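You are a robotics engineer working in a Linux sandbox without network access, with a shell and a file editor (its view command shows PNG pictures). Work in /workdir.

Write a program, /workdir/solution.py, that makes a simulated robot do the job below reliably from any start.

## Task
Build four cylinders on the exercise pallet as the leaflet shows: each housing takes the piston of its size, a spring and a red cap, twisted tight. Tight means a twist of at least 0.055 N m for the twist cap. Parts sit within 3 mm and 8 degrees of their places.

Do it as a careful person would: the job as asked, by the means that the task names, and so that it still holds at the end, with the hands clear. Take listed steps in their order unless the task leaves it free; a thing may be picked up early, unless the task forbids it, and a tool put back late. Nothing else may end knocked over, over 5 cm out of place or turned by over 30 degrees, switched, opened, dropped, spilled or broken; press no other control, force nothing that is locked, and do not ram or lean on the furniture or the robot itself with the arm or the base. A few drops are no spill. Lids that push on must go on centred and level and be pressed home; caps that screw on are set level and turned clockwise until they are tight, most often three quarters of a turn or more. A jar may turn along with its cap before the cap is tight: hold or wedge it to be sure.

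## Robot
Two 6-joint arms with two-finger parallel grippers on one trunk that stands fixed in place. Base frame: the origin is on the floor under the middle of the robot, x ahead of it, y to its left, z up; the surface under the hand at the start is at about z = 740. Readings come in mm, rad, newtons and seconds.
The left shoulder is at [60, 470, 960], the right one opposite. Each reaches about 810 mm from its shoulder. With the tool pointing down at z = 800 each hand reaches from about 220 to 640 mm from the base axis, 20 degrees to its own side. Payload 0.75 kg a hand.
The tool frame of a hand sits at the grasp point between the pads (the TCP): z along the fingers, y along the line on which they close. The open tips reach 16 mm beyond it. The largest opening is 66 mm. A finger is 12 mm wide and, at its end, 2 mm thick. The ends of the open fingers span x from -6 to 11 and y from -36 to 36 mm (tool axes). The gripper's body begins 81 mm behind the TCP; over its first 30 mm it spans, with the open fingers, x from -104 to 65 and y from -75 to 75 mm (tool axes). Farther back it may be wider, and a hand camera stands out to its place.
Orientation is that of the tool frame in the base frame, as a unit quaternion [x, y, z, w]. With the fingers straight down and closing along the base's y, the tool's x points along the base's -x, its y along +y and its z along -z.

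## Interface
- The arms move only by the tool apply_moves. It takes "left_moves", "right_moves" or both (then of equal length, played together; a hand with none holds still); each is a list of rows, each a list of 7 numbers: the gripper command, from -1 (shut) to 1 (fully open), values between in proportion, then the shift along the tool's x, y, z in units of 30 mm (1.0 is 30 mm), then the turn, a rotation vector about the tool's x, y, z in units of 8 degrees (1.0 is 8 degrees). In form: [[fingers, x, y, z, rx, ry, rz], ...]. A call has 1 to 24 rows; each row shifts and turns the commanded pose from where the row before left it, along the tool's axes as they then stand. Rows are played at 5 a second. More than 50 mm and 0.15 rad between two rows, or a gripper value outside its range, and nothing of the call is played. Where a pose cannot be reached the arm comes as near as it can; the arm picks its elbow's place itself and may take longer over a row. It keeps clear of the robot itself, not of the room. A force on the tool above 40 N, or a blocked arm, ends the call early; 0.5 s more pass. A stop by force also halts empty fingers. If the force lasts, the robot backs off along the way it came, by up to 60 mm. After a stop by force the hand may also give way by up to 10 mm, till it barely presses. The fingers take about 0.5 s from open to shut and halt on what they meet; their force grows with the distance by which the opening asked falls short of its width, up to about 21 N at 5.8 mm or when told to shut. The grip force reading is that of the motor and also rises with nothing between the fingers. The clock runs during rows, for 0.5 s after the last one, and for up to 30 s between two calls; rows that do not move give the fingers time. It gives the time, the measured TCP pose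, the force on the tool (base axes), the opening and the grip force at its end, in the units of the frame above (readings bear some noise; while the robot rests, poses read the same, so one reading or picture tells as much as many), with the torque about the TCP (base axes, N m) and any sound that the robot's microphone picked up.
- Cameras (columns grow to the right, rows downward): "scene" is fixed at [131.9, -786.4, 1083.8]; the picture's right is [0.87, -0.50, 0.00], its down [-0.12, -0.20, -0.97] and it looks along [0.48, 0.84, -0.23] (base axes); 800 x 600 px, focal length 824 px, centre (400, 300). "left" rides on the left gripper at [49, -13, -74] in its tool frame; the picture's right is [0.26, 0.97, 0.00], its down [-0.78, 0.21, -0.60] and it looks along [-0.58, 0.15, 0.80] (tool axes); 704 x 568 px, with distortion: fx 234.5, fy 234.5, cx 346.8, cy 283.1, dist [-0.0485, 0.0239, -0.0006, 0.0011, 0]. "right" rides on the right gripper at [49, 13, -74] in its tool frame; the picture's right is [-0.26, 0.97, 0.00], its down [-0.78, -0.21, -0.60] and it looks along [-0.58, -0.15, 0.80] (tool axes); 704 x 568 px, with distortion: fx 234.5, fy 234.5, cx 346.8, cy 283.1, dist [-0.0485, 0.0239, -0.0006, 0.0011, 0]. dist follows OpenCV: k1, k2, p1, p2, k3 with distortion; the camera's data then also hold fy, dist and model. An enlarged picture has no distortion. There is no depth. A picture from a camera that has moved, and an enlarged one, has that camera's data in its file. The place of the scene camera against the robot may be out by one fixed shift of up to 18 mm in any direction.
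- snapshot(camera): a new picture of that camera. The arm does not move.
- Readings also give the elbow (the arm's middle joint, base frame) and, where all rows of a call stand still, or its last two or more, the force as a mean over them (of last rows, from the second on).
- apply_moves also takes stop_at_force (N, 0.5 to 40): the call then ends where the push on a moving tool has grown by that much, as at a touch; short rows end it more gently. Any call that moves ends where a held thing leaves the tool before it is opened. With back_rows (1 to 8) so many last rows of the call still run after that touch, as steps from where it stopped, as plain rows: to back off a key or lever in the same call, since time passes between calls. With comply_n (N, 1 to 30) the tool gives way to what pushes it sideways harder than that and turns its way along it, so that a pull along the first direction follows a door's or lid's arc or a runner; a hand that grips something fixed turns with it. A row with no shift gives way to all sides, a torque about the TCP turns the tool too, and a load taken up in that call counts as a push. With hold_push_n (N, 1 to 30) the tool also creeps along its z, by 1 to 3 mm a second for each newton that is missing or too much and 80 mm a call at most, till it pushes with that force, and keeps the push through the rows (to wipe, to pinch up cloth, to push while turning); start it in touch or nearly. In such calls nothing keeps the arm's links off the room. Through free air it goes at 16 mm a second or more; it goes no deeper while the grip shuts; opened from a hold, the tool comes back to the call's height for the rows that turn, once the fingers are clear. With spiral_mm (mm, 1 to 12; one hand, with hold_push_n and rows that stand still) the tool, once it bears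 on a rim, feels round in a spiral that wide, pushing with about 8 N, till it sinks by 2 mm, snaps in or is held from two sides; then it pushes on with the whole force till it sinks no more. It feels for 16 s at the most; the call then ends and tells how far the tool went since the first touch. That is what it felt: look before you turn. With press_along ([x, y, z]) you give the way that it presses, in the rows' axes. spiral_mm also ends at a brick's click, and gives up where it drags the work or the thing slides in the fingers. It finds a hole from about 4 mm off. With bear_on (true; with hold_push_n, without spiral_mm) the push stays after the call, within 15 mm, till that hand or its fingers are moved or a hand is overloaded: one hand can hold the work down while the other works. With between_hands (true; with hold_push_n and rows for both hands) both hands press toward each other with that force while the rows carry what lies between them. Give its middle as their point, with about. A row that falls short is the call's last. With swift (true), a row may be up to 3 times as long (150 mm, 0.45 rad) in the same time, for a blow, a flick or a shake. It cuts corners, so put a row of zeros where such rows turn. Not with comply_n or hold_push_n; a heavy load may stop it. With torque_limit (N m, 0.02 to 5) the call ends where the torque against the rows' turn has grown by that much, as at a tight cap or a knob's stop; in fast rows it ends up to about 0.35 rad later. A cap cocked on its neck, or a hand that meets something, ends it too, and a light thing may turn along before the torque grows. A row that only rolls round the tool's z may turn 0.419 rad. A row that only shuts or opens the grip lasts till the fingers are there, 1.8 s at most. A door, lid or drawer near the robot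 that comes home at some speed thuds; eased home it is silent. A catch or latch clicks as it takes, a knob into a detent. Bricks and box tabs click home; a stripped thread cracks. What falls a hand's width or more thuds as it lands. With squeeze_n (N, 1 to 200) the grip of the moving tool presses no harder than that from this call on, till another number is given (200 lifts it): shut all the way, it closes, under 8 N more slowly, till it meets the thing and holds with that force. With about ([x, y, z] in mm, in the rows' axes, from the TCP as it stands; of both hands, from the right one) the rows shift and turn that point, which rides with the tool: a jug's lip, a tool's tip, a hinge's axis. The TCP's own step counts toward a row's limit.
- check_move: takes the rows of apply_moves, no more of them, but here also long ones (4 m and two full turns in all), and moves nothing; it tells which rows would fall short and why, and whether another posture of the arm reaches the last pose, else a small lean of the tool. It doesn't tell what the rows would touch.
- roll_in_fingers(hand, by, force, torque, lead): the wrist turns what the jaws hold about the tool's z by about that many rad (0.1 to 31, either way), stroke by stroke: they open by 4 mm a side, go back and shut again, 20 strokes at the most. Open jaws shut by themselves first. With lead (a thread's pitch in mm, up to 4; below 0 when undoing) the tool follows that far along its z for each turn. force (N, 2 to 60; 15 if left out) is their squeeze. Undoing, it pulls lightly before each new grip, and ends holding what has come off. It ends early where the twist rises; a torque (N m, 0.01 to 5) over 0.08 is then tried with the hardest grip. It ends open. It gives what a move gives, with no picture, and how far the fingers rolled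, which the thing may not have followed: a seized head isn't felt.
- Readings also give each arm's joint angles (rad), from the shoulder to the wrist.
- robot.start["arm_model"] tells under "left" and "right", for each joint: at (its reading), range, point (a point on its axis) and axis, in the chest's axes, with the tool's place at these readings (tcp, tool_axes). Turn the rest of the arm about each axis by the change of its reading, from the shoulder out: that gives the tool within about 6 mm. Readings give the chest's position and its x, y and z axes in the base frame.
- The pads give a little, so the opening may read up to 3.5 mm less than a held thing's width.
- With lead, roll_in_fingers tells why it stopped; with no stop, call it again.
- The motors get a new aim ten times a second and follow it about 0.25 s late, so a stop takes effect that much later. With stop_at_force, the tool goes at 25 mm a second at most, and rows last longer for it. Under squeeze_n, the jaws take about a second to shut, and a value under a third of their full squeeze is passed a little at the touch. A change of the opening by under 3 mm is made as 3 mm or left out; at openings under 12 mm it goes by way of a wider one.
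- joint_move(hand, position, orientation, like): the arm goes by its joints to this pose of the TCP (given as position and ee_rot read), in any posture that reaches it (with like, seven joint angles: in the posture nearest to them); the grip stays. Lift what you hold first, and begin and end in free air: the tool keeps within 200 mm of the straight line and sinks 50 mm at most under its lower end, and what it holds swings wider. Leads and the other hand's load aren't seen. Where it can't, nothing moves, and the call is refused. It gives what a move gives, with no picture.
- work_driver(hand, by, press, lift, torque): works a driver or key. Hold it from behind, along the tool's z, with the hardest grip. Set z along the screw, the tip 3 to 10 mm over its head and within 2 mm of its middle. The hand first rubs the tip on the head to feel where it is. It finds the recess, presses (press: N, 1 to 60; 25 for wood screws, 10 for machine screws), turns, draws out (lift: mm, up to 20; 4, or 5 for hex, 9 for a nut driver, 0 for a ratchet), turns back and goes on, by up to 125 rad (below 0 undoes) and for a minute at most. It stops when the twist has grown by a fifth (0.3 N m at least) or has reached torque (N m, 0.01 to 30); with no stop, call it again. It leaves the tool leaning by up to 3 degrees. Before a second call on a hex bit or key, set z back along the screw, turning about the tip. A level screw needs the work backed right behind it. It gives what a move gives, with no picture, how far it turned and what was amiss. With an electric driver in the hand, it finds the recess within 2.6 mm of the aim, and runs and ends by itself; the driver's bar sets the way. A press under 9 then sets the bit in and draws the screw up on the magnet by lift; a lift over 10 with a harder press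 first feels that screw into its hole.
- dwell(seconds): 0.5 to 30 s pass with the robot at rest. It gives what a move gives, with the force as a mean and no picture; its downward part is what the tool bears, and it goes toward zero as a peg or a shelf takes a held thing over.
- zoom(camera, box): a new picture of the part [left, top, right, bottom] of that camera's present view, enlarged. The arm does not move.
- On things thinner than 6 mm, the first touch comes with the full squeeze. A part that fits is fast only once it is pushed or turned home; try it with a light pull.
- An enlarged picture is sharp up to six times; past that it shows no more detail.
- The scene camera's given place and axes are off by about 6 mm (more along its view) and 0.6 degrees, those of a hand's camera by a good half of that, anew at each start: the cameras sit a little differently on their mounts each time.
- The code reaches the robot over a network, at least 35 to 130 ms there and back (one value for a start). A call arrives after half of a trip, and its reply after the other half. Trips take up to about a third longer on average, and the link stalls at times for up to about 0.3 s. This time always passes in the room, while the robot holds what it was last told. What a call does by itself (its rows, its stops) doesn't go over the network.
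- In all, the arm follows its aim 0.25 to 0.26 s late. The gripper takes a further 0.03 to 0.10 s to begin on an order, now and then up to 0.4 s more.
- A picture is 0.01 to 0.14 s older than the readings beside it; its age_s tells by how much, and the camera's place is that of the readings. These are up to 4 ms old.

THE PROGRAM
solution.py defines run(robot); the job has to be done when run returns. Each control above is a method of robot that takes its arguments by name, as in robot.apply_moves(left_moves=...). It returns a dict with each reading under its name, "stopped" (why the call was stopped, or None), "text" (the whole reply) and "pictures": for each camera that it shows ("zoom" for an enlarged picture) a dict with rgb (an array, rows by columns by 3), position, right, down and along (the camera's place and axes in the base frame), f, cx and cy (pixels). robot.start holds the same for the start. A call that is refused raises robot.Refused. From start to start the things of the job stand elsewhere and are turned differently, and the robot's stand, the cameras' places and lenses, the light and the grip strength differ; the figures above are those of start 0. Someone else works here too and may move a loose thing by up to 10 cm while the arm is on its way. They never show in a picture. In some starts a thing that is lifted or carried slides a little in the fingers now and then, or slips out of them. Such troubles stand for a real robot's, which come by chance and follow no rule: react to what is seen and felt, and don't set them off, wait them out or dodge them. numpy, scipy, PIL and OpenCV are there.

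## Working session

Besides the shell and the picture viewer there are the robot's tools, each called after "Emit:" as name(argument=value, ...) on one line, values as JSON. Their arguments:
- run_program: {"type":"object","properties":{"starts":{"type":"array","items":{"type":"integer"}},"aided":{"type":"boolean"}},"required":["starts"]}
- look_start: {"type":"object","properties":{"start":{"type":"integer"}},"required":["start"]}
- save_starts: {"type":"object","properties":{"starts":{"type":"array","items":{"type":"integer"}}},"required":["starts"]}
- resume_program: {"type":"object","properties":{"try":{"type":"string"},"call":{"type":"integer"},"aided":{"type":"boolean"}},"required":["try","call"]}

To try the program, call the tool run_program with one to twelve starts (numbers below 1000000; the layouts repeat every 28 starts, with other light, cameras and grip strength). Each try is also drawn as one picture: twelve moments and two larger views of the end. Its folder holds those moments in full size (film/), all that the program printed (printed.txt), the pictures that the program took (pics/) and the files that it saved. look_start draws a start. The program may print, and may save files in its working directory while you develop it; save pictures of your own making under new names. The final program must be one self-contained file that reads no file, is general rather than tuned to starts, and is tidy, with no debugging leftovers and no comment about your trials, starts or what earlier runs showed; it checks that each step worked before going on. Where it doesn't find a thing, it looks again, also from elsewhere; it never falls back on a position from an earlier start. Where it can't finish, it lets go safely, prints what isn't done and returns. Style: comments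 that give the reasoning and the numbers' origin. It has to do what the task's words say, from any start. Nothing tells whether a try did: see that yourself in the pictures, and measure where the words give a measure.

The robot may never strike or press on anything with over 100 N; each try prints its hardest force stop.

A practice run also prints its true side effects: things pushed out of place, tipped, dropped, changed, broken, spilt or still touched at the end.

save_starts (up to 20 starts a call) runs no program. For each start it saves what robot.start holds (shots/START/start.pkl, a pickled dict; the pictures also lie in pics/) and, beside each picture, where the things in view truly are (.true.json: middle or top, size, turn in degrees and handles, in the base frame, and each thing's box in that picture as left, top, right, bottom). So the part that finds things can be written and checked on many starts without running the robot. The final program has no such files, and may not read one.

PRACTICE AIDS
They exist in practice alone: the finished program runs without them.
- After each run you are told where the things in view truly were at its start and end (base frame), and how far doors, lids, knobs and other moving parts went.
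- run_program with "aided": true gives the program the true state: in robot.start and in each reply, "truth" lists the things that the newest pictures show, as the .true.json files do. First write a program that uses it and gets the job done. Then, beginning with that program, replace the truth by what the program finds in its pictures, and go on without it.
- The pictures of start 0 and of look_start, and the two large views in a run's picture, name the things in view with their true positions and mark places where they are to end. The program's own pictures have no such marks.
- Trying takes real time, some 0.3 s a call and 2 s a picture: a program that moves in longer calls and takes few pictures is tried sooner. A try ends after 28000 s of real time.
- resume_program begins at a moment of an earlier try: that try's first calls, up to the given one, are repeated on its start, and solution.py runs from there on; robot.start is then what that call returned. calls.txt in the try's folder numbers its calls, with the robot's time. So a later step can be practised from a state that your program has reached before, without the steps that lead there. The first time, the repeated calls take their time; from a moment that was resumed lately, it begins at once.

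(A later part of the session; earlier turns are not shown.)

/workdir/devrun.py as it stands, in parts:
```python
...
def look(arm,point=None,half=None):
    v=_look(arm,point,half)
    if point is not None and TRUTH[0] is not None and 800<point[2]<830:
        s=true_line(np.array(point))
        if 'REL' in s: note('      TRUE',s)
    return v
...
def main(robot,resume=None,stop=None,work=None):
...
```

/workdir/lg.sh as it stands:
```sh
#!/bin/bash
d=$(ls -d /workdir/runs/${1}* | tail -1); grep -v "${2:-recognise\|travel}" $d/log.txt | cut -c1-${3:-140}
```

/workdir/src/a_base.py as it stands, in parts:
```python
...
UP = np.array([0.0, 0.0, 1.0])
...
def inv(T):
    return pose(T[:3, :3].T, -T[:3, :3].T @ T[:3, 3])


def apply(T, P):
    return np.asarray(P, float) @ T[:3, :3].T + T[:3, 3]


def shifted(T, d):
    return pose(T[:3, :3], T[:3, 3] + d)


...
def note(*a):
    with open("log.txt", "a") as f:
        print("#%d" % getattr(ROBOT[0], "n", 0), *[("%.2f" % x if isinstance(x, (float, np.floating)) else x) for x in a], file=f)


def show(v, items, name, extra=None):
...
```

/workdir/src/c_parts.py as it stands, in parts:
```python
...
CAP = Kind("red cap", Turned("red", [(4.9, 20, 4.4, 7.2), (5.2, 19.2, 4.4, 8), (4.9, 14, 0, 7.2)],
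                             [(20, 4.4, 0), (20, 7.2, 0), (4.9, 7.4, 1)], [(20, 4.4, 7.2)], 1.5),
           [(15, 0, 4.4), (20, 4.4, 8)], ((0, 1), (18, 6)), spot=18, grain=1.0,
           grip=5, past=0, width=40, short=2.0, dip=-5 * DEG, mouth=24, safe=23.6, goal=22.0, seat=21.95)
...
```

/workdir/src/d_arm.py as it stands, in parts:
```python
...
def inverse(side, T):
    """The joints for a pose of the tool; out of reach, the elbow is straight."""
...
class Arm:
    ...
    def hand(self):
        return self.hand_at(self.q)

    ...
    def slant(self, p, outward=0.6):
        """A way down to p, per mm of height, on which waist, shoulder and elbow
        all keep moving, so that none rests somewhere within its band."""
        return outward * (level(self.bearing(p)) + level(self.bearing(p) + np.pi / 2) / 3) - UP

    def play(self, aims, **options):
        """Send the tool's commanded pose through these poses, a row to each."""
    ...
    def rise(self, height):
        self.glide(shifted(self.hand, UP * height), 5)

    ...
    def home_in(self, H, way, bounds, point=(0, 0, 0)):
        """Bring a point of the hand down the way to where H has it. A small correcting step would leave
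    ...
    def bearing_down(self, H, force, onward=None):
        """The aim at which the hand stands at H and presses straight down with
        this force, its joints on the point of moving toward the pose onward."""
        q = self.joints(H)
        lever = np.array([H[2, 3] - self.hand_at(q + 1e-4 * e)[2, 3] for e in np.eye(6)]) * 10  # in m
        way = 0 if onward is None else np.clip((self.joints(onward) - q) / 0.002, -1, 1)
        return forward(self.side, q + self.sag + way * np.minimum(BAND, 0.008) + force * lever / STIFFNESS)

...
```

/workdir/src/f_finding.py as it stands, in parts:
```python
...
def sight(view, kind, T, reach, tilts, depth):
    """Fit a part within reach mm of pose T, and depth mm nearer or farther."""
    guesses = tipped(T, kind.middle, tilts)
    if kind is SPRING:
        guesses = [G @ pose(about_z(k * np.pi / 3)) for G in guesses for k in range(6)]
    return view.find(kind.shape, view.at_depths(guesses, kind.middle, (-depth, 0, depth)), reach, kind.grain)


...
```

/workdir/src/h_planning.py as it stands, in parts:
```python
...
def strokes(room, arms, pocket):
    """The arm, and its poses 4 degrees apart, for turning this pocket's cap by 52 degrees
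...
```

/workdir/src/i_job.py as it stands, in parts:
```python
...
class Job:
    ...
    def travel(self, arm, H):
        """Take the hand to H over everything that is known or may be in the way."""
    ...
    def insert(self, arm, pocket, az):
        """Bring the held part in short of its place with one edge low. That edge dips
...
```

Emit:
resume_program(try="042_start17", call=494, aided=true)

```text
start 17: the program ran to its end; ended at 1108 s after 312 calls; force stops 0; side effects: none; picture: runs/044_start17/film.png
truly, at the start (base frame, mm): narrow housing middle [634.0, 345.0, 760.0], turned -45.0 degrees; narrow piston middle [482.0, 318.0, 760.0], turned -82.0 degrees; piston spring middle [481.0, -115.0, 756.0], turned 17.0 degrees; wide housing middle [664.0, 236.0, 760.0], turned -171.0 degrees; wide piston middle [525.0, 482.0, 760.0], turned -93.0 degrees; piston spring middle [680.0, -275.0, 747.0], turned -90.0 degrees; wide housing middle [637.0, 436.0, 760.0], turned -42.0 degrees; wide piston middle [593.0, 280.0, 760.0], turned -134.0 degrees; piston spring middle [497.0, -209.0, 756.0], turned 129.0 degrees; wide housing middle [453.0, 386.0, 758.0], turned 128.0 degrees; wide piston middle [475.0, 466.0, 760.0], turned 62.0 degrees; piston spring middle [445.0, -297.0, 747.0], turned 91.0 degrees; twist cap middle [610.0, -76.0, 762.0], turned -90.0 degrees; twist cap middle [610.0, -145.0, 762.0], turned -65.0 degrees; twist cap middle [610.0, -215.0, 762.0], turned -40.0 degrees; twist cap middle [610.0, -285.0, 762.0], turned -15.0 degrees
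truly, at the end (base frame, mm): narrow housing middle [576.0, 118.0, 801.0], turned -76.0 degrees; wide housing middle [576.0, 50.0, 801.0], turned 165.0 degrees; wide piston middle [464.0, 50.0, 804.0], turned -9.0 degrees; piston spring middle [464.0, 51.0, 804.0], turned 112.0 degrees; wide housing middle [464.0, 50.0, 801.0], turned -97.0 degrees; wide housing middle [464.0, 118.0, 801.0], turned -111.0 degrees; wide piston middle [464.0, 118.0, 804.0], turned 152.0 degrees; twist cap middle [576.0, 118.0, 814.0], turned 58.0 degrees; twist cap middle [576.0, 50.0, 814.0], turned 138.0 degrees; twist cap middle [464.0, 118.0, 814.0], turned -1.0 degrees; twist cap middle [464.0, 50.0, 814.0], turned -45.0 degrees; hose plug middle [498.0, -372.0, 746.0], turned -90.0 degrees; hose plug middle [498.0, -408.0, 746.0], turned 90.0 degrees; housing board middle [565.0, 350.0, 744.0], turned -88.0 degrees; cap board middle [564.0, -179.0, 753.0], turned -90.0 degrees; air hose middle [601.0, -390.0, 743.0]
DONE
calls 806 real 847
```

```bash
cd /workdir; ./lg.sh 044 "recognise\|travel\|watch\|home\|  held\|  housing" 150
```

```text
#494 ===== 2 near right t 629 real 311
#512  grasp right cost 20.15 lean 19.58 pitch 110.00 way [ 0.5  0.4 -1. ] open 30
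#520   shut miss [1.1 0.5 0.1] w 13.60
#529   set down 0.16 tilt 15.43
#534  grasp right cost 0.16 lean 25.00 pitch 25.00 way [ 0.1  0.6 -1. ] open 30
#540   shut miss [-0.1  0.3  0.4] w 13.70
#547     lower [-0.6 -0.1 29.2] push 0.00
#548     lower [-0.4 -0.9 26.4] push -0.79
#549     lower [-0.3  0.5 25.2] push 0.00
#550     lower [-0.4  0.5 24.1] push 0.90
#551     lower [ 0.1  0.6 20.9] push -0.31
#552     lower [ 0.7  0.7 21. ] push 1.21
#553     lower [ 0.4  1.  18.3] push 0.01
#554   down [ 0.4  1.  18.3] spare 3.19 tilt [0.3 0.2]
#558  seated? black spring True 0.48 [-0.4 -0.1 -0.7] tilt 0.00
#558 ===== 3 far left t 720 real 410
#561  grasp right cost 12.16 lean 25.00 pitch 25.00 way [ 0.4  0.5 -1. ] open 56
#568   shut miss [-0.   0.7 -1.3] w 38.40
#576   set down 0.36 tilt 0.60
#581  grasp left cost 0.36 lean 15.00 pitch 15.00 way [ 0.5 -0.4 -1. ] open 56
#589   shut miss [-0.3 -0.5  0.2] w 38.20
#595       TRUE housing[576 118] t0 z[789 814] cap[561 125] t5 z[835 848] yaw -63 REL 178
#597     lower [-0.9  0.4 27.6] push 0.00
#598     lower [-1.1  0.5 26.1] push 0.52
#599     lower [-1.   0.5 26. ] push 2.43
#600     lower [ 0.2  0.4 23.7] push 2.12
#601     lower [ 1.1  0.6 21.5] push 0.22
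#602       TRUE housing[577 118] t0 z[789 814] cap[577 118] t0 z[811 819] yaw -63 REL 178
#602   down [ 0.7  0.7 21.4] spare 2.17 tilt [-0.8 -0.5]
#605       TRUE housing[577 118] t0 z[789 814] cap[577 118] t0 z[811 819] yaw -63 REL 178
#606       TRUE housing[577 118] t0 z[789 814] cap[577 118] t0 z[811 819] yaw -63 REL 178
#606  seated? red cap True 0.83 [ 0.3 -0.1 -0.8] tilt 0.25
#606 ===== 4 far left t 794 real 481
#608       TRUE housing[577 118] t0 z[789 814] cap[577 118] t0 z[811 819] yaw -63 REL 178
#608  cap left 0.79 [ 0.4 -0.1  0.1] tilt 0.46 lean 20.00
#611   press [-2.2 -1.8 -1.8] [ 1.4  0.7 21.5] [0.32, 0.06, 0.02]
#612   twist [-2.1 -0.2 -2.6] [-8.3  4.3 23. ] [-0.02, 0.12, 0.14]
#615       TRUE housing[577 118] t0 z[789 814] cap[577 118] t0 z[810 818] yaw -65 REL 133
#615  cap left 0.83 [ 0.5 -0.3 -0.4] tilt 0.31 lean 20.00
#618   press [-1.1  0.4 -2.4] [-0.6  2.6 23.2] [0.34, 0.05, 0.03]
#619   twist [-1.7 -2.3 -2.6] [-7.3  2.9 21. ] [-0.05, 0.08, 0.14]
#622       TRUE housing[577 118] t0 z[789 814] cap[577 118] t0 z[810 818] yaw -70 REL 134
#622  cap left 0.82 [ 0.6 -0.4 -0.5] tilt 0.41 lean 20.00
#625   press [-1.4 -0.3 -2.4] [-1.2  3.1 22.3] [0.23, -0.09, -0.02]
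#626   twist [-2.2 -1.9 -2.4] [-7.   2.8 20.5] [-0.06, 0.02, 0.1]
#627 ===== 3 far right t 832 real 518
#631  grasp right cost 3.28 lean 35.00 pitch 35.00 way [ 0.4  0.5 -1. ] open 56
#637   shut miss [ 0.7 -0.3 -0.1] w 38.20
#641       TRUE housing[576  50] t0 z[789 814] cap[567  38] t5 z[836 848] yaw 179 REL 147
#646     lower [-2.  -0.8 26.8] push 0.00
#647     lower [-1.9 -0.2 26.2] push 1.38
#648     lower [-1.3  0.2 24.7] push 1.90
#649     lower [ 1.5  0.2 24.6] push 2.13
#650       TRUE housing[577  51] t0 z[789 814] cap[577  51] t2 z[812 821] yaw 178 REL 148
#650   down [-0.1  0.7 24.1] spare -0.50 tilt [-6.1  0. ]
#658   set down 1.03 tilt 9.98
#663  grasp left cost 0.74 lean 20.00 pitch 20.00 way [ 0.5 -0.4 -1. ] open 56
#670   shut miss [ 0.8 -1.5  0.2] w 38.10
#675       TRUE housing[577  51] t0 z[789 814] cap[563  55] t5 z[839 852] yaw 178 REL 18
#678     lower [-1.7  0.1 27.4] push 0.00
#679     lower [-1.  -0.  25.7] push 0.27
#680     lower [-0.7  0.1 25.6] push 2.17
#681     lower [ 0.9  0.  22.7] push -0.43
#682     lower [ 1.   0.  22.7] push 0.57
#683     lower [ 1.3 -0.6 21.9] push 0.82
#684       TRUE housing[577  50] t0 z[789 814] cap[577  50] t1 z[811 819] yaw 178 REL 18
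#684   down [ 0.3 -0.8 22.3] spare 1.28 tilt [-0.4  0.6]
#687       TRUE housing[576  50] t0 z[789 814] cap[576  50] t0 z[811 819] yaw 178 REL 18
#688       TRUE housing[576  50] t0 z[789 814] cap[576  50] t0 z[811 819] yaw 178 REL 18
#688  seated? red cap True 0.84 [ 0.5 -0.4  0.1] tilt 0.32
#688 ===== 4 far right t 920 real 598
#690       TRUE housing[576  50] t0 z[789 814] cap[576  50] t0 z[811 819] yaw 178 REL 18
#690  cap left 0.83 [ 0.2 -0.4  0. ] tilt 0.52 lean 25.00
#693   press [-2.  -1.7 -1.8] [-3.6  5.3 22.9] [0.25, -0.13, -0.01]
#694   twist [-2.1 -0.1 -2.6] [-9.8  5.6 21.7] [-0.09, 0.19, 0.11]
#697       TRUE housing[577  50] t0 z[789 814] cap[577  50] t0 z[810 818] yaw 177 REL 333
#697  cap left 0.85 [ 0.1 -0.5 -0.6] tilt 0.33 lean 25.00
#700   press [-1.8 -1.1 -2.2] [ 0.6 -0.3 20.9] [0.31, -0.06, 0.02]
#701   twist [-3.1 -2.1 -2.3] [-7.2  2.5 20.4] [-0.14, 0.09, 0.15]
#704       TRUE housing[577  50] t0 z[789 814] cap[577  50] t0 z[810 818] yaw 170 REL 333
#704  cap left 0.85 [ 0.3 -0.3 -0.2] tilt 0.34 lean 25.00
#707   press [-2.  -1.3 -2.2] [-4.9  6.4 20.1] [0.17, -0.17, -0.03]
#708   twist [-3.1 -3.2 -2.6] [-2.6 -0.8 20.1] [-0.09, 0.13, 0.11]
#709 ===== 3 near left t 957 real 638
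#713  grasp right cost 1.24 lean 35.00 pitch 35.00 way [ 0.5  0.4 -1. ] open 56
#719   shut miss [ 0.8  1.8 -0.4] w 38.20
#724       TRUE housing[465 118] t0 z[789 814] cap[459 103] t5 z[834 847] yaw -91 REL 156
#728     lower [-1.6 -0.9 27.6] push 0.00
#729     lower [-1.3 -0.8 26.5] push 0.90
#730     lower [-0.8 -0.8 26.1] push 2.50
#731     lower [-1.3  0.2 23.8] push 2.19
#732     lower [ 0.4  0.6 23.3] push 2.04
#733     lower [ 1.7  0.7 23.3] push 2.32
#734       TRUE housing[465 119] t0 z[789 814] cap[466 119] t5 z[810 822] yaw -89 REL 154
#734   down [ 1.2  0.8 23.4] spare 0.15 tilt [-4.8  0.2]
#737       TRUE housing[465 120] t0 z[789 814] cap[465 120] t0 z[811 819] yaw -89 REL 154
#738       TRUE housing[465 120] t0 z[789 814] cap[465 120] t0 z[811 819] yaw -89 REL 154
#738  seated? red cap True 0.80 [1.5 0.2 0.3] tilt 0.44
#738 ===== 4 near left t 998 real 692
#740       TRUE housing[465 120] t0 z[789 814] cap[465 120] t0 z[811 819] yaw -89 REL 154
#740  cap right 0.75 [1.4 0.  0.7] tilt 0.43 lean 45.00
#743   press [ 1.  -1.7 -0.2] [ 1.7  4.2 25.8] [0.21, 0.46, 0.03]
#744   twist [ 0.6 -1.8 -0.6] [-3.1 -9.8 25.9] [-0.18, -0.21, 0.0]
#747       TRUE housing[465 120] t0 z[789 814] cap[465 120] t0 z[810 818] yaw -90 REL 110
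#747  cap right 0.73 [1.4 0.2 0. ] tilt 0.36 lean 45.00
#750   press [ 1.6 -1.8 -1. ] [ 0.7  2.6 25.7] [0.15, 0.54, 0.06]
#751   twist [ 3.5 -3.5 -0.7] [-1.4 -7.8 23.3] [0.08, -0.32, 0.14]
#754       TRUE housing[464 119] t0 z[789 814] cap[464 119] t0 z[810 818] yaw -99 REL 110
#754  cap right 0.76 [ 0.1 -0.8  0. ] tilt 0.45 lean 45.00
#757   press [ 0.8 -0.7 -0.7] [ 3.2  5.4 22.8] [0.18, 0.46, 0.07]
#758   twist [ 3.8 -2.7 -0.6] [-1.5 -7.1 21.8] [0.08, -0.29, 0.16]
#759 ===== 3 near right t 1038 real 749
#762  grasp right cost 0.12 lean 20.00 pitch 20.00 way [ 0.5  0.4 -1. ] open 56
#768   shut miss [-0.5  1.   0.1] w 38.20
#772       TRUE housing[465  51] t0 z[789 814] cap[460  38] t5 z[835 848] yaw -75 REL 97
#774     lower [-2.7 -0.5 27.4] push 0.00
#775     lower [-2.5 -0.5 26.5] push 1.10
#776     lower [-2.  -0.5 26. ] push 2.61
#777     lower [-1.1 -0.5 25.3] push 3.91
#778     lower [ 0.1 -0.1 24.7] push 3.63
#779     lower [ 1.2  0.7 21.8] push 1.02
#780       TRUE housing[465  52] t0 z[789 814] cap[465  52] t0 z[811 819] yaw -75 REL 96
#780   down [ 0.2  0.8 22.1] spare 1.47 tilt [0.1 0. ]
#783       TRUE housing[465  52] t0 z[789 814] cap[465  52] t0 z[811 819] yaw -75 REL 96
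#784       TRUE housing[465  52] t0 z[789 814] cap[465  52] t0 z[811 819] yaw -75 REL 96
#784  seated? red cap True 0.81 [0.7 0.5 0.4] tilt 0.23
#784 ===== 4 near right t 1067 real 790
#786       TRUE housing[465  52] t0 z[789 814] cap[465  52] t0 z[811 819] yaw -75 REL 96
#786  cap right 0.79 [0.6 0.6 0.8] tilt 0.28 lean 25.00
#789   press [-0.4 -0.3 -1. ] [ 3.8  6.6 23.9] [-0.06, 0.5, 0.08]
#790   twist [ 0.7 -0.4 -1.4] [-5.  -8.1 21.4] [-0.04, -0.16, 0.15]
#793       TRUE housing[465  51] t0 z[789 814] cap[465  51] t0 z[810 818] yaw -77 REL 52
#793  cap right 0.80 [0.7 0.4 0.2] tilt 0.39 lean 25.00
#796   press [ 0.4 -1.8 -1.5] [ 2.2  4.1 24.4] [-0.07, 0.41, 0.02]
#797   twist [ 3.6 -2.  -1.3] [-2.3 -5.9 21.3] [0.25, -0.48, 0.1]
#800       TRUE housing[464  50] t0 z[789 814] cap[464  50] t0 z[810 818] yaw -83 REL 51
#800  cap right 0.79 [ 0.  -1.1  0.1] tilt 0.27 lean 25.00
#803   press [-0.9  0.3 -1.5] [-1.4  0.2 22.2] [0.06, 0.31, -0.01]
#804   twist [ 1.5 -1.5 -1.5] [ 0.3 -4.1 22.3] [0.33, -0.46, 0.15]
#805 ===== end t 1104 real 844
#806 snapshot 12 rows 0 time 13.10
#806 zoom 73 rows 0 time 69.59
#806 apply_moves 227 rows 1560 time 429.29
#806 cpu 26.53
```

View /workdir/runs/044_start17/film.png

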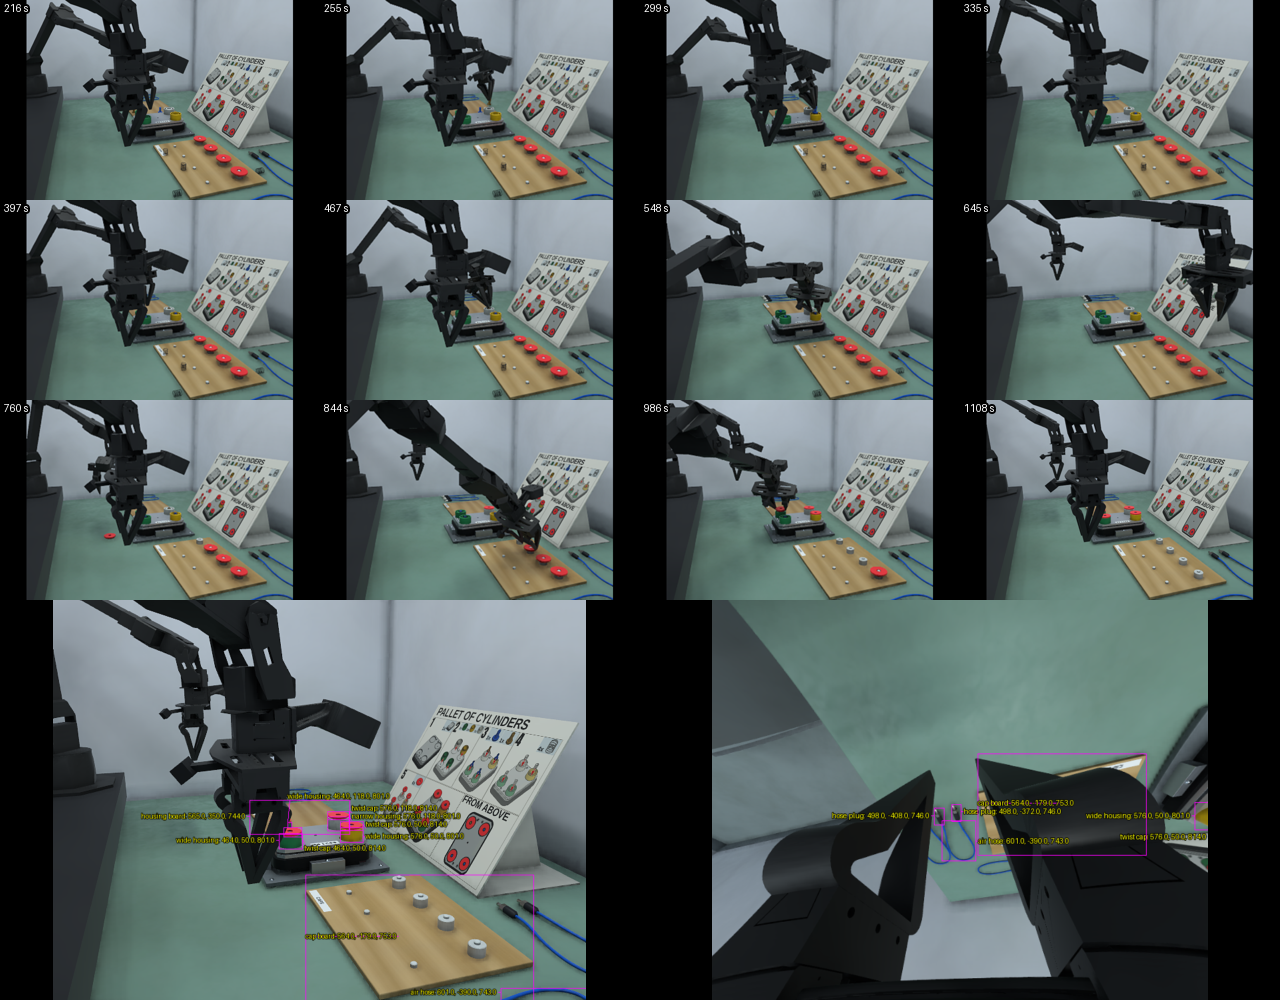

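```bash
cd /workdir; cat > e45.py <<'E'
from devrun import *
import h_planning
def wrench(arm,top):
    r=arm.reply; F=np.array(r[arm.side+'_force']); T=np.array(r[arm.side+'_ft_torque'])
    tcp=(arm.hand@inv(TIP))[:3,3]
    return (T+np.cross((tcp-top)/1000,F))[2],F,(inverse(arm.side,arm.aim)-arm.q)*1000
def stroke(job,pocket,F,spread,pieces=4,lim=0,back=False,n=13):
    cap=job.room.built[pocket][-1]; top=apply(cap.pose,UP*8)
    arm,poses=strokes(job.room,sorted(job.arms,key=lambda a:a is not job.arm),pocket)
    if back: poses=poses[::-1]
    poses=poses[:n+1]
    way,arm.opening=arm.slant(top),spread
    job.travel(arm,shifted(poses[0],-22*way))
    v=arm.look(cap.middle,36); s,T=sight(v,CAP,cap.pose,4,((0,1),),2); show(v,[(CAP.shape,T)],'cap',cap.pose)
    poses=[shifted(H,(apply(T,UP*8)-top)*[1,1,0]) for H in poses]; top=top+(apply(T,UP*8)-top)*[1,1,0]
    arm.home_in(shifted(poses[0],2.5*UP),way,(1.5,1.5,2))
    note('STROKE',F,spread,'lim',lim,'back',back)
    try:
        arm.play([arm.bearing_down(poses[0],F*t) for t in (.1,.25,.5,.75,1,1)])
        aims=[arm.bearing_down(H,F,o) for H,o in zip(poses,poses[1:])]
        w=wrench(arm,top); note('   press Tz %.3f'%w[0],w[1],w[2])
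        for idx in np.array_split(np.arange(len(aims)),pieces):
            arm.play([aims[i] for i in idx],**({'torque_limit':lim} if lim else {}))
            w=wrench(arm,top); note('   twist Tz %.3f'%w[0],w[1],w[2],'drift',apply(arm.hand,[5.05,0,0])-top)
        H=arm.hand; arm.play([arm.bearing_down(H,F*t) for t in (.5,0)]+[arm.bearing_down(shifted(H,UP*z),0) for z in (8,16,22)])
    except Mishap as m:
        arm.rise(22)
def work(job):
    LIMIT[0]=10**6; p='far left'
    stroke(job,p,21,28); stroke(job,p,21,28); stroke(job,p,21,28)
    for lim in (.06,.1,.15): stroke(job,p,21,28,1,lim)
    stroke(job,p,21,28,3,back=True,n=10)
    stroke(job,p,21,28,1,.06)
    stroke(job,p,21,28,3,back=True,n=8)
    stroke(job,p,27,31); stroke(job,p,27,31)
    for lim in (.1,.15,.2): stroke(job,p,27,31,1,lim)
    job.arm.look(job.room.built[p][-1].middle,36)
E
cat > solution.py <<'E'
import sys; sys.path.insert(0,'/workdir')
import devrun,e45
def run(robot): devrun.main(robot,resume='044_start17/ck_4_far_left.pkl',work=e45.work)
E
python3 -c "import e45"
```

```text
(no output)
```

Emit:
resume_program(try="044_start17", call=606, aided=true)

```text
start 17: the program ran to its end; ended at 980 s after 121 calls; force stops 0; side effects: none; picture: runs/045_start17/film.png
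truly, at the start (base frame, mm): narrow housing middle [634.0, 345.0, 760.0], turned -45.0 degrees; narrow piston middle [482.0, 318.0, 760.0], turned -82.0 degrees; piston spring middle [481.0, -115.0, 756.0], turned 17.0 degrees; wide housing middle [664.0, 236.0, 760.0], turned -171.0 degrees; wide piston middle [525.0, 482.0, 760.0], turned -93.0 degrees; piston spring middle [680.0, -275.0, 747.0], turned -90.0 degrees; wide housing middle [637.0, 436.0, 760.0], turned -42.0 degrees; wide piston middle [593.0, 280.0, 760.0], turned -134.0 degrees; piston spring middle [497.0, -209.0, 756.0], turned 129.0 degrees; wide housing middle [453.0, 386.0, 758.0], turned 128.0 degrees; wide piston middle [475.0, 466.0, 760.0], turned 62.0 degrees; piston spring middle [445.0, -297.0, 747.0], turned 91.0 degrees; twist cap middle [610.0, -76.0, 762.0], turned -90.0 degrees; twist cap middle [610.0, -145.0, 762.0], turned -65.0 degrees; twist cap middle [610.0, -215.0, 762.0], turned -40.0 degrees; twist cap middle [610.0, -285.0, 762.0], turned -15.0 degrees
truly, at the end (base frame, mm): narrow housing middle [577.0, 118.0, 801.0], turned -158.0 degrees; narrow piston middle [577.0, 118.0, 804.0], turned -27.0 degrees; wide housing middle [576.0, 50.0, 801.0], turned 179.0 degrees; wide piston middle [465.0, 50.0, 804.0], turned 13.0 degrees; wide housing middle [465.0, 51.0, 801.0], turned -75.0 degrees; wide piston middle [576.0, 51.0, 804.0], turned 124.0 degrees; piston spring middle [577.0, 51.0, 804.0], turned 69.0 degrees; wide housing middle [465.0, 118.0, 801.0], turned -92.0 degrees; wide piston middle [466.0, 118.0, 804.0], turned 170.0 degrees; piston spring middle [466.0, 118.0, 804.0], turned -71.0 degrees; twist cap middle [577.0, 118.0, 814.0], turned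 -33.0 degrees; twist cap middle [610.0, -145.0, 762.0], turned -65.0 degrees; twist cap middle [610.0, -215.0, 762.0], turned -40.0 degrees; twist cap middle [610.0, -284.0, 762.0], turned -15.0 degrees; exercise pallet middle [521.0, 84.0, 772.0], turned -90.0 degrees; pallet fixture middle [520.0, 85.0, 755.0], turned -90.0 degrees
DONE
calls 727 real 329
```

```bash
cd /workdir; ./lg.sh 045 "recognise\|travel\|watch\|home\|  held\|  housing" 140 | sed 's/housing\[.*yaw/yaw/; s/; the commanded.*//; s/  */ /g'
```

```text
#608 TRUE yaw -63 REL 178
#610 STROKE 21 28 lim 0 back False
#611 press Tz 0.025 [ 5.9 -3.9 23.2] [ -4.4 37.8 44.3 -16.9 -0.4 -3. ]
#612 twist Tz 0.060 [ 5.9 -4.9 21.8] [ 3. 31.6 47.6 -16.5 -0.6 10. ] drift [-0.9 -0.2 -1.8]
#613 twist Tz 0.006 [-5.4 3.6 19.8] [ 6.6 39.5 38.4 -7.2 2.8 10.1] drift [-1.3 -0. -2.2]
#614 twist Tz 0.053 [-6.6 5.4 21.9] [10.2 45.2 34.9 0.2 2.6 17.2] drift [-0.9 0. -2.3]
#615 twist Tz 0.109 [-6.5 2.7 21.7] [13.9 49.1 26.4 9.7 11.9 26.8] drift [-0.9 0. -2.5]
#618 TRUE yaw -66 REL 134
#620 STROKE 21 28 lim 0 back False
#621 press Tz -0.020 [ 2.3 -0.4 20.7] [ -2.2 39.5 36.9 -21.5 4.9 -0.1]
#622 twist Tz 0.164 [ 3.1 -2.4 22.8] [ 2.1 30.4 48.4 -5.5 -10.1 9.9] drift [-3.3 -0. -2.4]
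#623 twist Tz 0.181 [-4.7 3.3 22.8] [ 7.2 37. 42.5 -3.3 -8.7 19.4] drift [-3.1 0. -2.4]
#624 twist Tz 0.104 [-6.2 3.3 21.4] [13.4 45.7 31.3 -3.1 5. 29.4] drift [-2.2 -0.8 -2.5]
#625 twist Tz 0.158 [-6.9 3.2 21.8] [16.4 46.7 29. 9. 11.1 28.2] drift [-1.6 -1.2 -2.5]
#628 TRUE yaw -79 REL 134
#631 STROKE 21 28 lim 0 back False
#632 press Tz 0.079 [ 6.1 -2.9 23.4] [ -2.4 36. 42.4 -20.9 1.6 2.3]
#633 twist Tz 0.157 [ 3.2 -3. 20.6] [ 4.5 34.2 40. -11.5 -4.2 17. ] drift [-3.9 -0.1 -2.3]
#634 twist Tz 0.184 [-7.2 4.5 23. ] [ 8. 38.9 38.1 -3.2 -9. 23.8] drift [-4.1 0.2 -2.5]
#635 twist Tz 0.145 [-6. 3.6 21.5] [12.2 47.1 28.6 0.9 4.1 27.1] drift [-2.6 -0.3 -2.4]
#636 twist Tz 0.095 [-7.1 2.2 21.4] [17.4 47.7 27.2 8.7 11.2 31. ] drift [-2. -1.5 -2.3]
#639 TRUE yaw -87 REL 133
#641 STROKE 21 28 lim 0.06 back False
#642 press Tz 0.038 [ 6.8 -4.7 21.9] [ -3.5 38.1 38. -15. 4. -3.6]
#643 twist Tz 0.105 [-6.3 2.6 20.3] [18.8 45.6 31.3 5.6 6. 33.2] drift [-2.2 -1.7 -2.3]
#646 TRUE yaw -95 REL 134
#648 STROKE 21 28 lim 0.10 back False
#649 press Tz -0.048 [ 1.9 -0.4 19.9] [ -1.2 40.1 34.3 -15.8 5.2 -3.3]
#650 STOPPED stopped in row 7 (left hand): the torque grew by the amount asked
#653 TRUE yaw -100 REL 134
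#655 STROKE 21 28 lim 0.15 back False
#656 press Tz 0.023 [-1.5 3.2 21.3] [ -5.9 44.5 25.8 -16.6 11.6 -6.8]
#657 twist Tz 0.151 [-5.3 1.7 20.7] [15.5 45.4 30.8 12.1 5.6 23.8] drift [-1.9 -1.6 -2.6]
#660 TRUE yaw -108 REL 134
#663 STROKE 21 28 lim 0 back True
#664 press Tz 0.044 [ 3.1 -3.3 21.8] [ 5.9 45.4 24.1 21.8 11.8 3.5]
#665 twist Tz -0.049 [ 3.8 -4. 19.7] [ 2.7 39.9 27.6 7.4 8. -4.1] drift [-0.9 3.8 -2.2]
#666 twist Tz -0.008 [ 2.9 -2.2 21.8] [-2. 41.7 31.9 3.5 -1.4 -7.3] drift [-1. 3.5 -2.4]
#667 twist Tz -0.032 [-6. 6. 21.9] [ -7.5 52.3 19.9 3.9 7. -19.1] drift [-1.1 3. -2. ]
#670 TRUE yaw -105 REL 163
#672 STROKE 21 28 lim 0.06 back False
#673 press Tz -0.025 [-3.1 2.8 19.7] [ -3.9 48.2 20.1 -14.1 14.3 -8. ]
#674 STOPPED stopped in row 4 (left hand): the torque grew by the amount asked
#677 TRUE yaw -105 REL 154
#679 STROKE 21 28 lim 0 back True
#680 press Tz 0.039 [-4. 1.7 21.2] [ 7.7 45.1 25.1 17.6 9.9 3.1]
#681 twist Tz 0.011 [ 6.3 -5. 20.3] [ 4.7 37. 33.4 11.1 4.9 -5. ] drift [-1. 1.8 -2.1]
#682 twist Tz 0.017 [ 5.5 -3.3 20.9] [ -0.3 39.7 29.8 7.7 11. -12.7] drift [-0.8 1.6 -2.3]
#683 twist Tz -0.066 [-6.8 5. 20.7] [ -1.3 49.5 20.6 -1.4 10. -14.9] drift [-1.1 1.3 -2. ]
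#686 TRUE yaw -103 REL 184
#688 STROKE 27 31 lim 0 back False
#689 press Tz 0.028 [ 5.3 -3. 27.8] [ -4.9 61.4 30.7 -27.7 19.2 -6.3]
#690 twist Tz 0.158 [ 6.5 -4.5 30.5] [ 1.8 48.8 47.5 -16.5 3.5 4. ] drift [-2.9 -1.7 -2.3]
#691 twist Tz 0.092 [ 3.8 -4.1 32.9] [ 5.4 56.8 37.3 -4.8 11. 1.4] drift [-2.4 -1.2 -2.7]
#692 twist Tz 0.064 [-1.8 0.8 28.1] [11.8 64.7 30.2 0.9 12.5 8.8] drift [-2.6 -1.2 -2.6]
#693 twist Tz 0.069 [-9.8 4.9 26.9] [15.9 68.2 24. 10.5 15.6 14.6] drift [-2.7 -0.3 -2.8]
#696 TRUE yaw -106 REL 140
#698 STROKE 27 31 lim 0 back False
#699 press Tz 0.047 [ 5.4 -3.7 28.7] [ -5.6 60.4 29.5 -26.5 20.1 -10. ]
#700 twist Tz 0.110 [ 5.2 -3.6 29. ] [ 0.7 48. 45.7 -16.5 6.3 0.5] drift [-2.7 -1. -2.8]
#701 twist Tz 0.280 [ 3.4 -4.5 31.3] [ 5.3 57.7 33.3 -6.8 12. 19.1] drift [-3. -0.4 -3. ]
#702 twist Tz 0.176 [-8.8 5.8 26.7] [11.1 64.9 27.7 -0.6 12.7 24.5] drift [-2.8 -0.3 -2.8]
#703 twist Tz 0.174 [-7.6 2.4 26.4] [18.2 65.5 27.9 5.3 14.8 33.3] drift [-2.7 -0.9 -2.7]
#706 TRUE yaw -129 REL 125
#708 STROKE 27 31 lim 0.10 back False
#709 press Tz 0.041 [ 4.1 -2.5 29.3] [ -7.9 58.1 33.8 -22.8 14.2 -13.8]
#710 twist Tz 0.108 [-7.5 3.7 26.6] [19.2 68.6 20.4 4.6 21.8 23.7] drift [-3.1 -1.2 -2.9]
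#713 TRUE yaw -143 REL 125
#716 STROKE 27 31 lim 0.15 back False
#717 press Tz -0.040 [-2.4 5.3 29.3] [ -5.5 54.9 38.5 -31.8 11.5 -9. ]
#718 STOPPED stopped in row 4 (left hand): the torque grew by the amount asked
#721 TRUE yaw -144 REL 125
#723 STROKE 27 31 lim 0.20 back False
#724 press Tz 0.009 [-0.3 2.4 25.9] [ -8.9 55.1 43.4 -15.8 5.5 -12.4]
#725 twist Tz 0.259 [-16.5 8.6 33.3] [11.7 75.1 11.9 6.1 1.3 14.2] drift [-5.9 5.3 -3.6]
#727 TRUE yaw -158 REL 125
#727 apply_moves 106 rows 593 time 177.27
#727 zoom 15 rows 0 time 13.70
#727 cpu 3.62
```

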